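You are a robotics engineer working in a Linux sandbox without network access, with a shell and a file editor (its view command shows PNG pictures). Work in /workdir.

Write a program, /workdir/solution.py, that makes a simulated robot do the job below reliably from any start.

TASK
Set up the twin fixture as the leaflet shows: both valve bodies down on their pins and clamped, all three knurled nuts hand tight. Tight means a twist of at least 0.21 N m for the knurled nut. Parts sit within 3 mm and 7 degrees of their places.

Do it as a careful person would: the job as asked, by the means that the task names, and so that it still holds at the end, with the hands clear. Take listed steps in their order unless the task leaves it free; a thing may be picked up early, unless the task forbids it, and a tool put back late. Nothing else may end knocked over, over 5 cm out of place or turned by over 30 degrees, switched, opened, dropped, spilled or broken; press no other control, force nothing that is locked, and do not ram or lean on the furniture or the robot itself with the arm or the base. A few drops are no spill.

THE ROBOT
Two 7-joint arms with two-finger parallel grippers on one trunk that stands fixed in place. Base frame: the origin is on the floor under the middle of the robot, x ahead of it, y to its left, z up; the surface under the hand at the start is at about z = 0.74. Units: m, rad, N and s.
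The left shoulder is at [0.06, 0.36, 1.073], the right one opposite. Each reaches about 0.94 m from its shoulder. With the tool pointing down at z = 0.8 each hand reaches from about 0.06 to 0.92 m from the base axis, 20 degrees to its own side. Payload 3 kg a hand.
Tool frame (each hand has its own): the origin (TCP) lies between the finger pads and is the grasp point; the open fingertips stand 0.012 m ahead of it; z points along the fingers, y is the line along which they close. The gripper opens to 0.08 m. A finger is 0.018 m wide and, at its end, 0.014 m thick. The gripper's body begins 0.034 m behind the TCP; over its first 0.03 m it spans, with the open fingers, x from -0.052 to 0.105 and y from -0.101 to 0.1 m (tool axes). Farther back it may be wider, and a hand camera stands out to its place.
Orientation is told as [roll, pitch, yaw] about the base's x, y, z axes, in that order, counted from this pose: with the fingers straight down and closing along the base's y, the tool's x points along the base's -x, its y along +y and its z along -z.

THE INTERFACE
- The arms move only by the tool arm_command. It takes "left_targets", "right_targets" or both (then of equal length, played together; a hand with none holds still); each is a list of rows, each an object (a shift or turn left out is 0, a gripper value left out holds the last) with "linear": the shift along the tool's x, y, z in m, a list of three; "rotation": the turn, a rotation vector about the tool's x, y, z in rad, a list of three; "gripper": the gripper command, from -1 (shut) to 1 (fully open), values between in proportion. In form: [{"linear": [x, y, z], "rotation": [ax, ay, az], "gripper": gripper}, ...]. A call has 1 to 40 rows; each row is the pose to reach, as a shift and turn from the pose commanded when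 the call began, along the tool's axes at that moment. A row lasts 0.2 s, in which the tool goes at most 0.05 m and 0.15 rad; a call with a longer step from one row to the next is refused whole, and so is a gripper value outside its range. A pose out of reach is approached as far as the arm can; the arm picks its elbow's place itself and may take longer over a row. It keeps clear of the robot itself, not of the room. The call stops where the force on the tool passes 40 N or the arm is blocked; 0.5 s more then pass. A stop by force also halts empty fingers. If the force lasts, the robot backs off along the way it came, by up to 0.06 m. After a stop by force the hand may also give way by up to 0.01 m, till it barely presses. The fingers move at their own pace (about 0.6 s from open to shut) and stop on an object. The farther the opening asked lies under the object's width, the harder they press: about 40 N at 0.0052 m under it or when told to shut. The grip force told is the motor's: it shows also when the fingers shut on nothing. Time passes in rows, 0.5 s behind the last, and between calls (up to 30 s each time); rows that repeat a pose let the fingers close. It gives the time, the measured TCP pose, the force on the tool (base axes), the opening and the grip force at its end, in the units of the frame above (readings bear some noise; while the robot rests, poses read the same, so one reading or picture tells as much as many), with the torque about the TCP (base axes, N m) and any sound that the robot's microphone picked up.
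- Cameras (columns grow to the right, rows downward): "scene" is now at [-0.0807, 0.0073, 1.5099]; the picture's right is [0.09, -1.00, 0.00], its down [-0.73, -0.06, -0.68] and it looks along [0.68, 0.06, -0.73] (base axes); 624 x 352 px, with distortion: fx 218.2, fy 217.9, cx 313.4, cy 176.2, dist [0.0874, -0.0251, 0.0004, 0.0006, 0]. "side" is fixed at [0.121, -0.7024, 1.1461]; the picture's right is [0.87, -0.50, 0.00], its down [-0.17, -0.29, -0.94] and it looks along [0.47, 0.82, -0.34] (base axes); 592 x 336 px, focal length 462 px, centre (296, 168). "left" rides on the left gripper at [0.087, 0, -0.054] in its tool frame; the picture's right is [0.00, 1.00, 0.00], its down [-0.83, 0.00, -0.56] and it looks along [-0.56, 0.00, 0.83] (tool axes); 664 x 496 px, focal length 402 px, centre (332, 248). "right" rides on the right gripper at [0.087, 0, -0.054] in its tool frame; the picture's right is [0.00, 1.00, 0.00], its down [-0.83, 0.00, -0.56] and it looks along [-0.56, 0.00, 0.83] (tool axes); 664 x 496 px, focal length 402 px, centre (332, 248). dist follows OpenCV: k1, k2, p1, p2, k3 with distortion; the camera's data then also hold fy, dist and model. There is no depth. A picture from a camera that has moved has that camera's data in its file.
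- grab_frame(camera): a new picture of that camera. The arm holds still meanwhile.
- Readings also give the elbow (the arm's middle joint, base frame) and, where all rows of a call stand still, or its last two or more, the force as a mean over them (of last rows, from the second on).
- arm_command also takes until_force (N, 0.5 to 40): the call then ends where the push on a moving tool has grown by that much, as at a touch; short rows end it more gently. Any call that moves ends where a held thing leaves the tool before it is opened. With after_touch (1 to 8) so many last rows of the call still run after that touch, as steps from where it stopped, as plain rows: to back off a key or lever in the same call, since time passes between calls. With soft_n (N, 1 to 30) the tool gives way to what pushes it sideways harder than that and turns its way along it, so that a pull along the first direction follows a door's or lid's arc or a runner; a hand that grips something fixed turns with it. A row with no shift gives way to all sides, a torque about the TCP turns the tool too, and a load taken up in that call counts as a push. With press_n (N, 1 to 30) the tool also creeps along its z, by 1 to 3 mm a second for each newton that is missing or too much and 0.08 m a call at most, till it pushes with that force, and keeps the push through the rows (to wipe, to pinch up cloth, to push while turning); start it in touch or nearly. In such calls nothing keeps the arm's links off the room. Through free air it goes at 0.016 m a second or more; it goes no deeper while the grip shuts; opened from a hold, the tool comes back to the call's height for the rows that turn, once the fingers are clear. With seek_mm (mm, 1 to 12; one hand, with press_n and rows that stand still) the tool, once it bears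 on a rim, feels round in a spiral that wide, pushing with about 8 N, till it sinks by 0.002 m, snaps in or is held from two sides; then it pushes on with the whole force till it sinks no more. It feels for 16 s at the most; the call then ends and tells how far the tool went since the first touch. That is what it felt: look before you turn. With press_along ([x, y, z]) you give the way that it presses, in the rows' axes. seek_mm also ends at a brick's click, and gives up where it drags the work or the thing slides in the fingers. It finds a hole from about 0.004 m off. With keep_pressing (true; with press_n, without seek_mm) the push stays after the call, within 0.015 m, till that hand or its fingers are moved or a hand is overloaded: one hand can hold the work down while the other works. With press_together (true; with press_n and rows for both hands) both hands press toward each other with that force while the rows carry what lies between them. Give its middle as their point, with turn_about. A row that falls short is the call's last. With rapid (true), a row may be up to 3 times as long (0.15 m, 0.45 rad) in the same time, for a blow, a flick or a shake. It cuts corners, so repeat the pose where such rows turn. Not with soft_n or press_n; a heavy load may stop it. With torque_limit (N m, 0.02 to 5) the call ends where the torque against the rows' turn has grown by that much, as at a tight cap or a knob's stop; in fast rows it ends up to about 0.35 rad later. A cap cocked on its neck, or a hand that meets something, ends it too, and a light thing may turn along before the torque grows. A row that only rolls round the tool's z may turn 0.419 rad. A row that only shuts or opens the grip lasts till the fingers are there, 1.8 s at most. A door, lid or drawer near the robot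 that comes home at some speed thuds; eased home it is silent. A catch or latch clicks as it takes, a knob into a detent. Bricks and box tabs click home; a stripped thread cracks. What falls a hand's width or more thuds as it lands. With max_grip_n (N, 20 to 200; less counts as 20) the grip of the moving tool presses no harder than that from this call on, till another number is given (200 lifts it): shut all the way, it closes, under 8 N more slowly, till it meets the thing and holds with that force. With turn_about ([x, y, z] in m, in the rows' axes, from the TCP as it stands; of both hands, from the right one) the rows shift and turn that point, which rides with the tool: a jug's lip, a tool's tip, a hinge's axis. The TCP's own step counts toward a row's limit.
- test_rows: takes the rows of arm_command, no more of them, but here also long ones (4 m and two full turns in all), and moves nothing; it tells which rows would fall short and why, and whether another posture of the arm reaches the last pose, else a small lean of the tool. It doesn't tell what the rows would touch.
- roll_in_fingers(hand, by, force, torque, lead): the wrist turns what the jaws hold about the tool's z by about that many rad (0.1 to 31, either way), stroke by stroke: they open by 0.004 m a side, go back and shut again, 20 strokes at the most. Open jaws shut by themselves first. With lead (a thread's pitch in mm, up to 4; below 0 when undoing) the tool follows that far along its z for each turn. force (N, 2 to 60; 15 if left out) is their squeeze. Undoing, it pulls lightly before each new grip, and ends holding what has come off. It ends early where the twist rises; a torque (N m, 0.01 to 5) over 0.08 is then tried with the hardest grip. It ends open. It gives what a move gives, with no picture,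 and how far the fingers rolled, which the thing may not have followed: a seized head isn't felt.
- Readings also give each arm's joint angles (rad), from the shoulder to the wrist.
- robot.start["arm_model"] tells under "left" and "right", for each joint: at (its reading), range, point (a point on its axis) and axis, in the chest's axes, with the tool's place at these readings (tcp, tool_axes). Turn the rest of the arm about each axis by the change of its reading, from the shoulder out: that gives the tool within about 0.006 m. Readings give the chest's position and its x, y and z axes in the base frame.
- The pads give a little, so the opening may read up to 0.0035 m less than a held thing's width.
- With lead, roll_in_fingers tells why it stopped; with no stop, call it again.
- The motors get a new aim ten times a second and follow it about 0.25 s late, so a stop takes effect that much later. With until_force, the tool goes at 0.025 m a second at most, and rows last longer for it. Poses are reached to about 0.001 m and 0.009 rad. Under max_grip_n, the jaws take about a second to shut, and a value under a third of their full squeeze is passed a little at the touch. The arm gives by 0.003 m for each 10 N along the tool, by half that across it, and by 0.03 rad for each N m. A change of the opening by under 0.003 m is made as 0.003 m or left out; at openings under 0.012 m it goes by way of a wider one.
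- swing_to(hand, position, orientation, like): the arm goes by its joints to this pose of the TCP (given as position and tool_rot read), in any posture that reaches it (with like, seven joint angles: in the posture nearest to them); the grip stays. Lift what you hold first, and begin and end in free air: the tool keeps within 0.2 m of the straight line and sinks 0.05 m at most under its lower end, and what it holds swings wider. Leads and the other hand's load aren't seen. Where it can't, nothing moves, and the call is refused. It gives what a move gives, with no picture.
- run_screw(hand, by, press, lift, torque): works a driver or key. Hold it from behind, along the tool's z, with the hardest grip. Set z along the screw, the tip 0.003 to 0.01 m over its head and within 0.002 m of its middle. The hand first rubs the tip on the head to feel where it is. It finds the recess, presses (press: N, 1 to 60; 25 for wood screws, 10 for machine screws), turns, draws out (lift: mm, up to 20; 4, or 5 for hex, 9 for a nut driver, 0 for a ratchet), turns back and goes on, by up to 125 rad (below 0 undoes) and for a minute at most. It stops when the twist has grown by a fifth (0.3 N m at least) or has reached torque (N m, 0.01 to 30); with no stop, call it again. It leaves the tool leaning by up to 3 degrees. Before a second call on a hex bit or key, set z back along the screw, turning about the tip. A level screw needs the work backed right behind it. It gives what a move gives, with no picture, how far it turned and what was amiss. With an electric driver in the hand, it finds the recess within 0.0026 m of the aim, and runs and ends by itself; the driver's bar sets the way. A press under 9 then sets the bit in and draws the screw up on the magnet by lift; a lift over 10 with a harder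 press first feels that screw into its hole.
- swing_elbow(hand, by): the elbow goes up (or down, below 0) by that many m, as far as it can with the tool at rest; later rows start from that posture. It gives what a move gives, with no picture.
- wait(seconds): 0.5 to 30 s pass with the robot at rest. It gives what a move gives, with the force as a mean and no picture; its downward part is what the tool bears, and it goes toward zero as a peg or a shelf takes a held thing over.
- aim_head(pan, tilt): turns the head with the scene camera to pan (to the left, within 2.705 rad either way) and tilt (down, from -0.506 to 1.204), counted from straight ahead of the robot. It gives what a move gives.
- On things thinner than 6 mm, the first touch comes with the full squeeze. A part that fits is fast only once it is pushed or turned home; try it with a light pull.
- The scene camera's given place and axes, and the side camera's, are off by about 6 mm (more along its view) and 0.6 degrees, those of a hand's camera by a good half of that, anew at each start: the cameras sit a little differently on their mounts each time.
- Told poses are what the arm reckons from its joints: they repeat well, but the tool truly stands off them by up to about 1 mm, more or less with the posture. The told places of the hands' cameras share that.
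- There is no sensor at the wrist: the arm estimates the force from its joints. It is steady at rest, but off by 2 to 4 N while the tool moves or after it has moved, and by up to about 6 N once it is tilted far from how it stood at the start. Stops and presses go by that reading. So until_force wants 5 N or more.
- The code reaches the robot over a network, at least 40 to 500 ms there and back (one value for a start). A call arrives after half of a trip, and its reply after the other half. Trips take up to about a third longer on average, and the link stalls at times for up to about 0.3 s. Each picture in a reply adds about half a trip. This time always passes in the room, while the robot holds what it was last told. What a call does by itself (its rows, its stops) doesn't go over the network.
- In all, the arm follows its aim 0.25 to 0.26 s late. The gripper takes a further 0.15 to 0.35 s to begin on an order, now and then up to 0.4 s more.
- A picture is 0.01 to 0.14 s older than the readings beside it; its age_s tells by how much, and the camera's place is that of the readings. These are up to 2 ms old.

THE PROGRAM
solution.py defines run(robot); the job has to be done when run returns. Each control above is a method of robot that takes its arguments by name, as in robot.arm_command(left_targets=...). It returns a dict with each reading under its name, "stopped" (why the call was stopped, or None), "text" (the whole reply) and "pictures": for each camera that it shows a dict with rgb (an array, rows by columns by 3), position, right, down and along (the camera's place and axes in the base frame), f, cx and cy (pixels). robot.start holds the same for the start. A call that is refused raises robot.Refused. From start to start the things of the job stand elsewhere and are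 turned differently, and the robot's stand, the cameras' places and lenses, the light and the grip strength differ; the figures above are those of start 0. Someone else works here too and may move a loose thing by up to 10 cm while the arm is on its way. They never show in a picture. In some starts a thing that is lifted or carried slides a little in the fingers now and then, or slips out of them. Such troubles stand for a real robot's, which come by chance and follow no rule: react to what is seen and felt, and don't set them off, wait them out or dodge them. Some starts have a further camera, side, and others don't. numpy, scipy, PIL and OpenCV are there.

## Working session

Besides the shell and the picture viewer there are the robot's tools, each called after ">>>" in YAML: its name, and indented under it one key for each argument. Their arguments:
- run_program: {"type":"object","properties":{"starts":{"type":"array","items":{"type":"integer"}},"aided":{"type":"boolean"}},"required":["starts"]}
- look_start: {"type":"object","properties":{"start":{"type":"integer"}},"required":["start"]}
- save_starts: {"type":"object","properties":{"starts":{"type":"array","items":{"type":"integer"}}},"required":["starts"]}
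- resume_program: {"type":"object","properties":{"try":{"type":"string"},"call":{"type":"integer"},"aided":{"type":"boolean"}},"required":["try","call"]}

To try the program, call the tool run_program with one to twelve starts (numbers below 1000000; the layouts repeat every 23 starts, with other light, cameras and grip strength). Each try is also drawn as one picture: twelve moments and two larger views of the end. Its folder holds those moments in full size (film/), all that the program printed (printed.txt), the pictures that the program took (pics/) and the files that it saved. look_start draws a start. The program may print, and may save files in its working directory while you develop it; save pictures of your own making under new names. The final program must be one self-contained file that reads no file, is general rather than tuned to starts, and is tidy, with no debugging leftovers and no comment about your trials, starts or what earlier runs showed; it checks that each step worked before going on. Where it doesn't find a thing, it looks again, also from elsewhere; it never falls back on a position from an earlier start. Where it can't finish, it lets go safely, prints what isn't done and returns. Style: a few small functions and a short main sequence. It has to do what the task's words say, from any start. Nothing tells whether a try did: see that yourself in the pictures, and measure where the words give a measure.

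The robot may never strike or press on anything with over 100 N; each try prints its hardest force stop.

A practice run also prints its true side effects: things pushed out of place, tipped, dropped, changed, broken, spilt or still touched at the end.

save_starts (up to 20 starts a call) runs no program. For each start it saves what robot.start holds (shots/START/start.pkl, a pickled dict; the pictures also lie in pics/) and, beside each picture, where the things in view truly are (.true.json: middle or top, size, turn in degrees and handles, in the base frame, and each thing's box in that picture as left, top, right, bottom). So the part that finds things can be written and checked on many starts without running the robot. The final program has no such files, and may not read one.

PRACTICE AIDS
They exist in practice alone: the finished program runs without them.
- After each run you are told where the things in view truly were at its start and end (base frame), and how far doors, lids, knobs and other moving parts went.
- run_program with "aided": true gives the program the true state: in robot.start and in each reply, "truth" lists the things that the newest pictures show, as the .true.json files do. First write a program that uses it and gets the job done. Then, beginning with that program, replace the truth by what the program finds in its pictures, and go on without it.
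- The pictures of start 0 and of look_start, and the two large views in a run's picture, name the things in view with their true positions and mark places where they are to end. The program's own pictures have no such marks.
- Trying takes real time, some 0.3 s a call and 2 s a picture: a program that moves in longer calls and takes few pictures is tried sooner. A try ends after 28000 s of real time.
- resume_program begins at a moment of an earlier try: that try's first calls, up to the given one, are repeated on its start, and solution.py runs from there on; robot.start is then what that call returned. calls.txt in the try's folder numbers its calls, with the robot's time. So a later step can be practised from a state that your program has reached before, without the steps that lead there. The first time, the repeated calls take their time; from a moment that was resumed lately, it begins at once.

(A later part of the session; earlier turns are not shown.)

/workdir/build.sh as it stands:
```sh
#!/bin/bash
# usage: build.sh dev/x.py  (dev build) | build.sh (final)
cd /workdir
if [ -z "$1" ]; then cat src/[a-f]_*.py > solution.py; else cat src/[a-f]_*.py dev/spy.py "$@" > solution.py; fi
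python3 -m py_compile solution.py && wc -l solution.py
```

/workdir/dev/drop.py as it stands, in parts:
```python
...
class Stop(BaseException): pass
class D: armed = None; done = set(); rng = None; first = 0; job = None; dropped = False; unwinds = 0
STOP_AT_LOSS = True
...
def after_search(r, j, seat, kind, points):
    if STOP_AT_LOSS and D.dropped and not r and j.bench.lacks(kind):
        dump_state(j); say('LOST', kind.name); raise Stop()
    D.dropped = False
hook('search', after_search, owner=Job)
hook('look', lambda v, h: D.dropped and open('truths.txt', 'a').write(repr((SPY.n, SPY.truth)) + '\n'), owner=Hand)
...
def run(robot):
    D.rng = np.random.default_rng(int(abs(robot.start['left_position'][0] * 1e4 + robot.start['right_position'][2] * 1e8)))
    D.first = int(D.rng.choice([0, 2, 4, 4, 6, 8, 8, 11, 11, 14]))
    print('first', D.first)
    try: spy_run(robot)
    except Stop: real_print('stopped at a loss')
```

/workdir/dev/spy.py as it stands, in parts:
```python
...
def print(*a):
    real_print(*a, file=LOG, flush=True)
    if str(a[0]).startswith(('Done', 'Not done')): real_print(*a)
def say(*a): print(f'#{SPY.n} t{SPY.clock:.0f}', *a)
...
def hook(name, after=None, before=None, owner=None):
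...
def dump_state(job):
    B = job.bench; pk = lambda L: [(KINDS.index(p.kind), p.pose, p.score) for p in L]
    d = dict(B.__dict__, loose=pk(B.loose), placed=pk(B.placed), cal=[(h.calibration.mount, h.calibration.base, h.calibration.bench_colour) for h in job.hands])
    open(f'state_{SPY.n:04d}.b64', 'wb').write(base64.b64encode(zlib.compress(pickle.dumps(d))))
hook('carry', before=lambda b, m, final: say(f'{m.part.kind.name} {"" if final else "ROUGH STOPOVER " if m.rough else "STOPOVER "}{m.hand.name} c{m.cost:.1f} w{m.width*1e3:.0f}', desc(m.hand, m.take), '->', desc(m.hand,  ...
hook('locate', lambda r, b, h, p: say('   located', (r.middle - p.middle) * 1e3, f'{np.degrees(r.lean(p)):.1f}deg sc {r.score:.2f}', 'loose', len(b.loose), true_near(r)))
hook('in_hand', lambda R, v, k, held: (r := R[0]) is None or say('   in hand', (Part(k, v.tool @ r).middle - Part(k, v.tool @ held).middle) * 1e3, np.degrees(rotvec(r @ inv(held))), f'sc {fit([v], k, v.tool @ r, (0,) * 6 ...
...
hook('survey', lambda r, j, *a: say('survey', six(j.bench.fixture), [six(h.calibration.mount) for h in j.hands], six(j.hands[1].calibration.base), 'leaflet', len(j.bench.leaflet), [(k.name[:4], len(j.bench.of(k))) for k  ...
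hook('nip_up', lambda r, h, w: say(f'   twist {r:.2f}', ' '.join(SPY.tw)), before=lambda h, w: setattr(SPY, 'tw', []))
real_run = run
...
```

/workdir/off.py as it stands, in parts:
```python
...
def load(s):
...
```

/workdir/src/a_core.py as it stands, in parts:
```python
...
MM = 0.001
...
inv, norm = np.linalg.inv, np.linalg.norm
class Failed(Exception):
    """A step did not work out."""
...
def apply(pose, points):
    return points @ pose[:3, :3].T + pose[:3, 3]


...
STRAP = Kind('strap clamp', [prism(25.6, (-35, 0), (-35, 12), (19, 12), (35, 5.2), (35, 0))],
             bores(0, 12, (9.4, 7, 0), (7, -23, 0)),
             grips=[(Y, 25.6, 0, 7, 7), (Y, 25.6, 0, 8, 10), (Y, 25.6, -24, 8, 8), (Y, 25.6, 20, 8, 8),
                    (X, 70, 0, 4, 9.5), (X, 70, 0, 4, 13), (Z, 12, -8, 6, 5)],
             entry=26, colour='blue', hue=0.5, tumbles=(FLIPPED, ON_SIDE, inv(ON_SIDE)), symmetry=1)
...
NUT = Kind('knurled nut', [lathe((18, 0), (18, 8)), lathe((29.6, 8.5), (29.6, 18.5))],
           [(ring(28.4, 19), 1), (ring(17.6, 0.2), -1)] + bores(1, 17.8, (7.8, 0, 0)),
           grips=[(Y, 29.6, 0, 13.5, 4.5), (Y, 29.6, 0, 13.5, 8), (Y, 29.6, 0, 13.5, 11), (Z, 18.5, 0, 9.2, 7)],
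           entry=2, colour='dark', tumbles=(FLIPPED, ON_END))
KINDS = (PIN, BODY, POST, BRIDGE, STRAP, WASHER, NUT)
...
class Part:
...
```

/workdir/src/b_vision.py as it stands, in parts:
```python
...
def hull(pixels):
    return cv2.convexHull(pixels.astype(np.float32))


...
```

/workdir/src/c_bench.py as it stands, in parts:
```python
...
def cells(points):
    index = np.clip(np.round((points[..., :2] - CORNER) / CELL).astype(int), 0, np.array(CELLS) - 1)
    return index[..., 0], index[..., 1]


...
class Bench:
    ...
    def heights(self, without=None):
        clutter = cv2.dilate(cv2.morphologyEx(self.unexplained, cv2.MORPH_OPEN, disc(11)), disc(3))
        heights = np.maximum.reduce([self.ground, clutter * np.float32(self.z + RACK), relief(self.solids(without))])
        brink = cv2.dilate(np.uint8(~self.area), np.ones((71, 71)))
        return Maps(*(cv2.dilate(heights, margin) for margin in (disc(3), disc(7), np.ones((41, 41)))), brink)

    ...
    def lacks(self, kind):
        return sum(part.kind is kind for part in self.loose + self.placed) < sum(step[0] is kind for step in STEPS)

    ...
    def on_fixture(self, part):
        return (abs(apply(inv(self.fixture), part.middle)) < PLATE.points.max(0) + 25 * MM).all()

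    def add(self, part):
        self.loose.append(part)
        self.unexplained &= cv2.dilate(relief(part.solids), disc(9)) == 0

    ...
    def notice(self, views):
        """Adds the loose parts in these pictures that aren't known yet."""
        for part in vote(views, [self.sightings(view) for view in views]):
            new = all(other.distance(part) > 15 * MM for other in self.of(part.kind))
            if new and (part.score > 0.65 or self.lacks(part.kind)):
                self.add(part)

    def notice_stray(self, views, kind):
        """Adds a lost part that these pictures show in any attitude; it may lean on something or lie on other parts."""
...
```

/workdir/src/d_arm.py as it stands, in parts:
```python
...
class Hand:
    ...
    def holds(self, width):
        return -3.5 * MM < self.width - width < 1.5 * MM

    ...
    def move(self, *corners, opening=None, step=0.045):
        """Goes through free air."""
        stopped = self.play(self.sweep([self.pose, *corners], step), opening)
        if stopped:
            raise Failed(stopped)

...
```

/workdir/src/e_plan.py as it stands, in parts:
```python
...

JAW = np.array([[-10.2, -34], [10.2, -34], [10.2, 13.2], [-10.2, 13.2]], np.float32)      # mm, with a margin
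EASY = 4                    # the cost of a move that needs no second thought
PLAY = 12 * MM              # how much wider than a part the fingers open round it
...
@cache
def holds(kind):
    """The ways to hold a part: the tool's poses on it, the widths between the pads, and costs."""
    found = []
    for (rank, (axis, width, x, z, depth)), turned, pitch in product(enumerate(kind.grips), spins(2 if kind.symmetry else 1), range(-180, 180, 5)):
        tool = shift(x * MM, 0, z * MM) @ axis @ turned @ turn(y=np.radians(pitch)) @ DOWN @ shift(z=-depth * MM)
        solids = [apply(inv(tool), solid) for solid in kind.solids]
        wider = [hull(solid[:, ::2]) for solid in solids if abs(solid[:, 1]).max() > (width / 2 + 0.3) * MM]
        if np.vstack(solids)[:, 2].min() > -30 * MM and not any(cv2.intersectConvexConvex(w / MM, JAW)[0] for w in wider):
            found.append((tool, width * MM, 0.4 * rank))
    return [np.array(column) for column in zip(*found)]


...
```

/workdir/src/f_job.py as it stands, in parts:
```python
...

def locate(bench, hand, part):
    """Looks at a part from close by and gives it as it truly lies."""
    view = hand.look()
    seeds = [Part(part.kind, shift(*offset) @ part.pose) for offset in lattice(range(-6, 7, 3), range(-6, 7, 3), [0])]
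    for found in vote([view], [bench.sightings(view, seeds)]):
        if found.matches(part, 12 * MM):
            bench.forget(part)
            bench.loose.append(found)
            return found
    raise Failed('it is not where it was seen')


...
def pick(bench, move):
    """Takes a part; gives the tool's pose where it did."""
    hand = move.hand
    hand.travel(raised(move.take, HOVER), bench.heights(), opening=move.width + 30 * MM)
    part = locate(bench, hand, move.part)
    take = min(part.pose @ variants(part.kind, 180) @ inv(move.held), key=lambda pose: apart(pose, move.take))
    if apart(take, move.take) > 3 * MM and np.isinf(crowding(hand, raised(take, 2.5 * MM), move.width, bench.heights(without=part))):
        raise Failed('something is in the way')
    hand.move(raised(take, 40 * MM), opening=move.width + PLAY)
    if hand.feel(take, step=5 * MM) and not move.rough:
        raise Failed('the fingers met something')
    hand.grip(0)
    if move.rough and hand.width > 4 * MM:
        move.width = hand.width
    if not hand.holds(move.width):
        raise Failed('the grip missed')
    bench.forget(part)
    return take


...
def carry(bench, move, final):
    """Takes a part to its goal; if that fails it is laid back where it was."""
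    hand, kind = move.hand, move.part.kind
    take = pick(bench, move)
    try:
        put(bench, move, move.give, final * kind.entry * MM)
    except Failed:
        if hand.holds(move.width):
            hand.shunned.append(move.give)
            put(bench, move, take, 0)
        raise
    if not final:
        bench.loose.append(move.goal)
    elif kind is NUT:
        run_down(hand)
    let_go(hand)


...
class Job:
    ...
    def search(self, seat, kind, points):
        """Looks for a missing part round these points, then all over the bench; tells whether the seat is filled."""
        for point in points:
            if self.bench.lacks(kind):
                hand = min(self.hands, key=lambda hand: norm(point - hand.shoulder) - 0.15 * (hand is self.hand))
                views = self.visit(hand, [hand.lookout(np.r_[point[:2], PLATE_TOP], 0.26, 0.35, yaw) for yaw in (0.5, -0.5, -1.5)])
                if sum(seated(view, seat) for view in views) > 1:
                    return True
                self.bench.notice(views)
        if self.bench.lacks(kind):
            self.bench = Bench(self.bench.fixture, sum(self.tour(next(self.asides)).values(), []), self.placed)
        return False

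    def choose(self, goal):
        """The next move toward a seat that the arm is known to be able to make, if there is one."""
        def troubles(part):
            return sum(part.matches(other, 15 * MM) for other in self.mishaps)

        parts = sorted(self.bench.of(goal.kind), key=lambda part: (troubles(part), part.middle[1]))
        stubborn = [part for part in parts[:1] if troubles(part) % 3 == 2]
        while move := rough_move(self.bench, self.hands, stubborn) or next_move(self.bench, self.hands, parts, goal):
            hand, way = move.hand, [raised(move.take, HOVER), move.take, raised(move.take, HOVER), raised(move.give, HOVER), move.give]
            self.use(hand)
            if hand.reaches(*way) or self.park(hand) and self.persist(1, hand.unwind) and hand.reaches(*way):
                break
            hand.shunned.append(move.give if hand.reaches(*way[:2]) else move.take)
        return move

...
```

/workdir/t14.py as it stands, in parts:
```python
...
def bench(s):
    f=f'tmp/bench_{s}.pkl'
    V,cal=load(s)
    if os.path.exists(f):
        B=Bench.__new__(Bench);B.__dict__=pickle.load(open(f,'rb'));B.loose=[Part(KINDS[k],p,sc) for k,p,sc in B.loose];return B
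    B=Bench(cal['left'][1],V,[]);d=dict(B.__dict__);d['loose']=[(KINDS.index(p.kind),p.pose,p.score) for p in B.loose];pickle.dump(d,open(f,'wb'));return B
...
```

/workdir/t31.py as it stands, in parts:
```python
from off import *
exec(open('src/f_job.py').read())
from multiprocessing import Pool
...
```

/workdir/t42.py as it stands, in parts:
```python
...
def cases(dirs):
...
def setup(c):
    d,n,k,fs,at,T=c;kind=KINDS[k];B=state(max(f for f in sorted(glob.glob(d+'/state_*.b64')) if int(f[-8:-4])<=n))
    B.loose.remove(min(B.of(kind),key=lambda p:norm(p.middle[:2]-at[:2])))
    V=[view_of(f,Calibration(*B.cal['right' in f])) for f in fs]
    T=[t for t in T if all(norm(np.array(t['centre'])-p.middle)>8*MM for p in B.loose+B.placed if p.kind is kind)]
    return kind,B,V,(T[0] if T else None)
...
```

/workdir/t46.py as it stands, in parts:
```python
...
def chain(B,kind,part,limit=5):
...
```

```bash
cd /workdir; cat > t47.py <<'E'
from t46 import *
C={f'{c[0][14:]}:{c[1]}':c for c in cases(sorted(glob.glob('runs/017_*')))}
def load_case(name):
    c=C[name];kind,B,V,t=setup(c);p=Part(kind,pickle.load(open(f'tmp/stray_{c[0][5:]}_{c[1]}.pkl','rb')));B.add(p);return kind,B,p
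def trial(a):
    name,gr=a;kind,B,p=load_case(name);kind.grips=gr;holds.cache_clear();return name+chain(B,kind,p,4)
if __name__=='__main__':
    kind,B,p=load_case('21:226');print([(q.kind.name[:4],(apply(inv(B.fixture),q.middle)*1e3).round()) for q in B.loose])
    m=B.heights().tight;i,j=cells(p.middle);im=cv2.applyColorMap(np.clip(np.sqrt(np.clip(m-B.z,0,1))*700,0,255).astype(np.uint8),cv2.COLORMAP_JET)[i-70:i+70,j-100:j+100][::-1,::-1]
    cv2.imwrite('tmp/o.png',cv2.resize(im,None,fx=3,fy=3,interpolation=0))
    N=list(NUT.grips);S=list(STRAP.grips)
    A=[('16:325',N+[(Y,29.6,0,13.5,13)]),('16:325',N+[(Y,29.6,4,13.5,11),(Y,29.6,-4,13.5,11)]),('16:325',N+[(Y,29.6,0,11.5,11)]),('16:325',N+[(Y,29.6,0,10.5,11)]),
       ('18:239',S[:4]+[(X,70,0,2.6,10.3),S[6]]),('18:239',S[:4]+[(X,70,0,2.6,10.3),(X,70,0,2.6,12),S[6]])]
    for r in Pool(2).imap(trial,A):print(r,flush=True)
E
OMP_NUM_THREADS=1 timeout 575 python3 t47.py
```

```text
[('knur', array([ -83., -145.,  -11.])), ('knur', array([  19., -222.,  -11.])), ('knur', array([-146., -126.,  -11.])), ('wash', array([ 101., -193.,    3.])), ('wash', array([ 104., -252.,    3.])), ('wash', array([  42., -187.,  -18.]))]
16:325 |  c91 w30 p-30>60 up0.0 19s | R c47 w30 p-9>-9 up0.0 27s |  c54 w30 p-0>-0 up0.0 21s |  c15 w30 p55>-35 up1.0 4s LOOP
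16:325 |  c104 w30 p0>0 up-1.0 29s |  c104 w30 p0>0 up-1.0 28s |  c104 w30 p0>0 up-1.0 23s |  c104 w30 p0>0 up-1.0 30s LOOP
16:325 |  c91 w30 p-30>60 up0.0 14s | R c47 w30 p-9>-9 up0.0 26s |  c54 w30 p-0>-0 up0.0 21s |  c15 w30 p55>-35 up1.0 5s LOOP
16:325 |  c70 w30 p-35>55 up0.0 20s |  c19 w30 p45>-45 up1.0 5s |  c2 w30 p-0>-0 up1.0 0s
18:239 | R c46 w42 p-0>-0 up-1.0 16s |  c116 w70 p-30>60 up0.0 6s | R c50 w70 p9>9 up0.0 11s |  c105 w70 p-0>-0 up0.0 5s LOOP
18:239 | R c46 w42 p-0>-0 up-1.0 18s |  c114 w70 p-30>60 up0.0 6s | R c50 w70 p9>9 up0.0 13s |  c103 w70 p-0>-0 up0.0 6s LOOP
```

View /workdir/tmp/o.png

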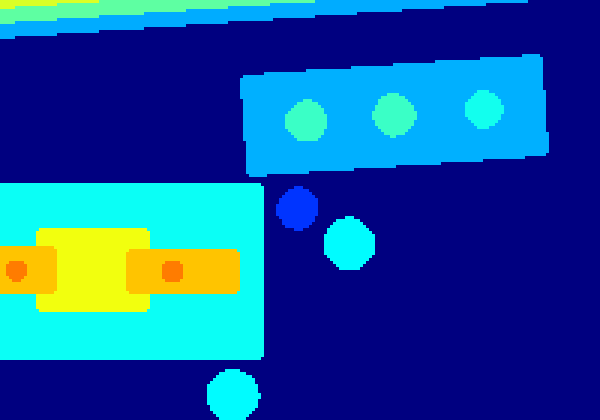

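```bash
cd /workdir; python3 - <<'E'
p='src/e_plan.py';s=open(p).read()
s=s.replace("""JAW = np.array([[-10.2, -34], [10.2, -34], [10.2, 13.2], [-10.2, 13.2]], np.float32)      # mm, with a margin
""","""JAW = np.float32([[-10.2, -34], [10.2, -34], [10.2, 13.2], [-10.2, 13.2]])      # mm: a finger, with a margin
PAD = np.float32([[-8, -5], [8, -5], [8, 10], [-8, 10]])                        # mm: the part of it that bears
""")
s=s.replace("""        wider = [hull(solid[:, ::2]) for solid in solids if abs(solid[:, 1]).max() > (width / 2 + 0.3) * MM]
        if np.vstack(solids)[:, 2].min() > -30 * MM and not any(cv2.intersectConvexConvex(w / MM, JAW)[0] for w in wider):
            found.append((tool, width * MM, 0.4 * rank))
""","""        points, wider = np.vstack(solids), [solid for solid in solids if abs(solid[:, 1]).max() > (width / 2 + 0.3) * MM]
        bears = all(overlaps(points[side * points[:, 1] > (width / 2 - 0.6) * MM], PAD) for side in (-1, 1))
        if bears and points[:, 2].min() > -30 * MM and not any(overlaps(solid, JAW) for solid in wider):
            found.append((tool, width * MM, 0.4 * rank))
""")
s=s.replace("""@cache
def holds(kind):""","""def overlaps(points, patch):
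    \"\"\"Whether the points' hull meets a patch, as seen along the line on which the fingers close.\"\"\"
    return cv2.intersectConvexConvex(hull(points[:, ::2] / MM), patch)[0] > 0


@cache
def holds(kind):""")
open(p,'w').write(s)
p='src/a_core.py';s=open(p).read()
s=s.replace("(Y, 29.6, 0, 13.5, 11), (Z, 18.5, 0, 9.2, 7)]","(Y, 29.6, 0, 13.5, 11), (Z, 18.5, 0, 9.2, 7), (Y, 29.6, 0, 10.5, 11)]")
open(p,'w').write(s)

p='src/f_job.py';s=open(p).read()
s=s.replace('''def locate(bench, hand, part):
    """Looks at a part from close by and gives it as it truly lies."""''','''def locate(bench, hand, part, half_hidden):
    """Looks at a part from close by and gives it as it truly lies; one that is half hidden needn't show."""''')
s=s.replace("""            bench.loose.append(found)
            return found
    raise Failed('it is not where it was seen')
""","""            bench.add(found)
            return found
    if not half_hidden:
        raise Failed('it is not where it was seen')
    return part
""")
s=s.replace("part = locate(bench, hand, move.part)","part = locate(bench, hand, move.part, move.rough or bench.on_fixture(move.part))")
s=s.replace("        bench.loose.append(move.goal)","        bench.add(move.goal)")
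s=s.replace("""                self.bench.notice(views)
""","""                self.bench.notice_stray(views, kind)
                self.bench.notice(views)
""")
s=s.replace("""        stubborn = [part""","""        parts = list(filter(self.bench.on_fixture, parts)) or parts
        stubborn = [part""")
open(p,'w').write(s)
p='dev/spy.py';s=open(p).read()
s=s.replace("hook('locate', lambda r, b, h, p: say('   located',","hook('locate', lambda r, b, h, p, hh: say('   located' if r is not p else '   UNSEEN',")
s=s.replace("hook('nip_up'","hook('notice_stray', lambda r, b, v, k: say('   stray', [(apply(inv(b.fixture), P[0].middle) * 1e3, round(float(P[0].score), 2), round(np.degrees(np.arccos(np.clip(P[0].pose[2, 2], -1, 1))))) for P in getattr(b, 'dbg', []) if P]), owner=Bench)\nhook('nip_up'")
s=s.replace("d = dict(B.__dict__, ","d = dict(B.__dict__, dbg=None, ")
open(p,'w').write(s)
E
python3 - <<'E'
import os;os.chdir('/workdir');import sys;sys.path.insert(0,'.')
from off import *
print([(k.name[:4],len(holds(k)[0])) for k in KINDS])
PAD=np.float32([[-80,-50],[80,-50],[80,100],[-80,100]])
import off;off.PAD=PAD;holds.cache_clear();print([(k.name[:4],len(holds(k)[0])) for k in KINDS])
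E
grep -n -B3 -A1 "fell short" runs/017_start20/log.txt | cut -c1-200; grep -n -B1 "fell short" runs/017_start0/log.txt | cut -c1-100|head -3; python3 - <<'E'
import re
for d,ns in (('017_start0',(191,)),):
    T=open(f'/workdir/runs/{d}/texts.txt').read().split('\n#')
    for b in T:
        if int(b.lstrip('#').split()[0]) in ns:print(b[:1100])
E
```

```text
[('loca', 177), ('valv', 388), ('heel', 360), ('brid', 708), ('stra', 866), ('wash', 197), ('knur', 360)]
[('loca', 177), ('valv', 388), ('heel', 360), ('brid', 708), ('stra', 876), ('wash', 216), ('knur', 360)]
50-#146 t404    located [-0.6 -0.4  0. ] 0.4deg sc 0.75 loose 14  true [(array([-0.4, -0.5, -0.3]), 88.0, 90)]
51-#152 t418    in hand [ 0.4  0.1 -0.2] [-0.   0.4 -0. ] sc 0.61 w 16.5  true [(array([-0.9, -0. , -0.4]), 88.0, 90)]
52-#153 t422    feel False [-0.3 -0.4 -0.2] F [-1.0, 2.6, 3.6]
53:locating pin: the arm fell short
54-#154 t423    feel True [  0.   -0.1 199.8] F [-1.0, 3.8, 0.3]
74-#190 t519    search -> False [(array([751.2,  66. , 748.9]), 0.85, -1)] TRUE [([0.75, 0.067, 0.74
75:install: the arm fell short
--
191 arm_command {'right_targets': 20}
clock: 542.2
left_position: [0.3507, 0.5808, 1.0796]
left_tool_rot: [-0.003, 0.004, -0.004]
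left_force: [-1.3, 0.0, 0.3]
left_wrist_torque: [0.18, -0.02, -0.18]
left_width: 0.0797
left_finger_force: 0.1
left_joint angles: [-0.52, -0.579, -0.119, 2.604, -0.072, 1.121, -0.592]
left_elbow: [-0.0359, 0.317, 1.3821]
right_position: [0.678, 0.0221, 0.9318]
right_tool_rot: [-0.002, 0.351, 0.627]
right_force: [-1.9, -0.9, -1.2]
right_wrist_torque: [0.18, 0.03, 0.03]
right_width: 0.0799
right_finger_force: 0.0
right_joint angles: [0.534, 1.196, 0.094, 0.475, -0.106, 1.822, -0.051]
right_elbow: [0.3351, -0.188, 1.1122]
right hand out of reach, approached as far as the arm can: row 9 (row 9: the arm is stretched; short by 0.003 m and 0.07 rad)
right joints allow a turn about the tool's z of: [2.094, -3.665]
chest position: [-0.0, 0.0, 1.073]
chest axes: [[1.0, 0.0, 0.0], [0.0, 1.0, 0.0], [0.0, 0.0, 1.0]]
head pan, tilt: [0.087, 0.822]
```

```bash
cd /workdir; sed -n '49p;55,62p' runs/017_start20/log.txt | sed 's/array//g; s/  */ /g' | cut -c1-190; python3 - <<'E'
T=open(f'/workdir/runs/017_start20/texts.txt').read().split('\n#')
for b in T:
    if int(b.lstrip('#').split()[0]) in (153,154,155):print('\n'.join(l[:250] for l in b.split('\n') if not l.startswith(('left','chest','head','right_elb','right_wrist'))))
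E
```

```text
#144 t396 locating pin STOPOVER left c16.5 w18 (0.495,0.096,0.017) y-2 p-30 st0.381 w1.3 -> (0.591,-0.125,0.046) y-135 p60 st0.668 w-0.8
#162 t438 seated False [0. 0. 0.] 0.0 
#162 t438 seated False [0. 0. 0.] 0.0 
#162 t438 seated False [0. 0. 0.] 0.0 
#162 t438 search -> False [(([503.1, 94.7, 749.3]), 0.84, 0)] TRUE [([0.503, 0.095, 0.749], 90), ([0.64, -0.072, 0.765], 0), ([0.64, 0.028, 0.765], 0), ([0.64, -0.028, 0.765], 0)]
#164 t452 locating pin STOPOVER right c17.2 w18 (0.495,0.095,0.017) y-3 p-30 st0.507 w-1.6 -> (0.591,-0.115,0.046) y135 p60 st0.493 w1.1
#166 t461 located [-0.1 0.3 0. ] 0.1deg sc 0.73 loose 14 true [(([-0. , 0. , -0.3]), 88.0, 90)]
#170 t471 STOP [496.8 88.2 786.4] 0.0018 stopped in row 6 (right hand): the held thing left the tool; the commanded pose is now the measured one
locating pin: stopped in row 6 (right hand): the held thing left the tool; the commanded pose is now the measured one
153 arm_command {'left_targets': 9, 'until_force': 8}
clock: 421.6
right_position: [0.3503, -0.58, 1.0801]
right_tool_rot: [0.0, 0.001, 0.004]
right_force: [0.1, 0.6, -0.1]
right_width: 0.0801
right_finger_force: 0.1
right_joint angles: [-0.382, -0.599, -0.241, 2.606, -0.152, 1.126, -0.522]
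154 arm_command {'left_targets': 40, 'until_force': 8}
clock: 423.0
right_position: [0.3504, -0.5799, 1.0801]
right_tool_rot: [0.0, 0.001, 0.004]
right_force: [0.1, 1.1, 0.2]
right_width: 0.0801
right_finger_force: 0.0
right_joint angles: [-0.382, -0.599, -0.241, 2.606, -0.152, 1.126, -0.522]
stopped in row 2 (left hand): the force on the tool changed by as much as was asked; the commanded pose now lies on the row's line, as far along as the tool got
155 arm_command {'left_targets': 1, 'max_grip_n': 40}
clock: 424.5
right_position: [0.3504, -0.58, 1.08]
right_tool_rot: [0.0, 0.001, 0.004]
right_force: [-0.1, 1.1, 0.1]
right_mean force: [0.03, 1.08, 0.07]
right_width: 0.0801
right_finger_force: 0.1
right_joint angles: [-0.382, -0.599, -0.241, 2.608, -0.152, 1.126, -0.522]
```

```bash
cd /workdir; python3 - <<'E'
p='dev/drop.py';s=open(p).read()
s=s.replace("""    if STOP_AT_LOSS and D.dropped and not r and j.bench.lacks(kind):
        dump_state(j); say('LOST', kind.name); raise Stop()
    D.dropped = False
""","""    D.losses = D.losses + 1 if not r and j.bench.lacks(kind) else 0
    if D.losses >= 3:
        dump_state(j); say('LOST', kind.name); raise Stop()
    D.dropped = False
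""").replace("unwinds = 0","unwinds = 9; losses = 0").replace("[0, 2, 4, 4, 6, 8, 8, 11, 11, 14]","[0, 2, 4, 4, 6, 8, 8, 11, 14, 14]")
open(p,'w').write(s)
E
./build.sh dev/drop.py
```

```text
1461 solution.py
```

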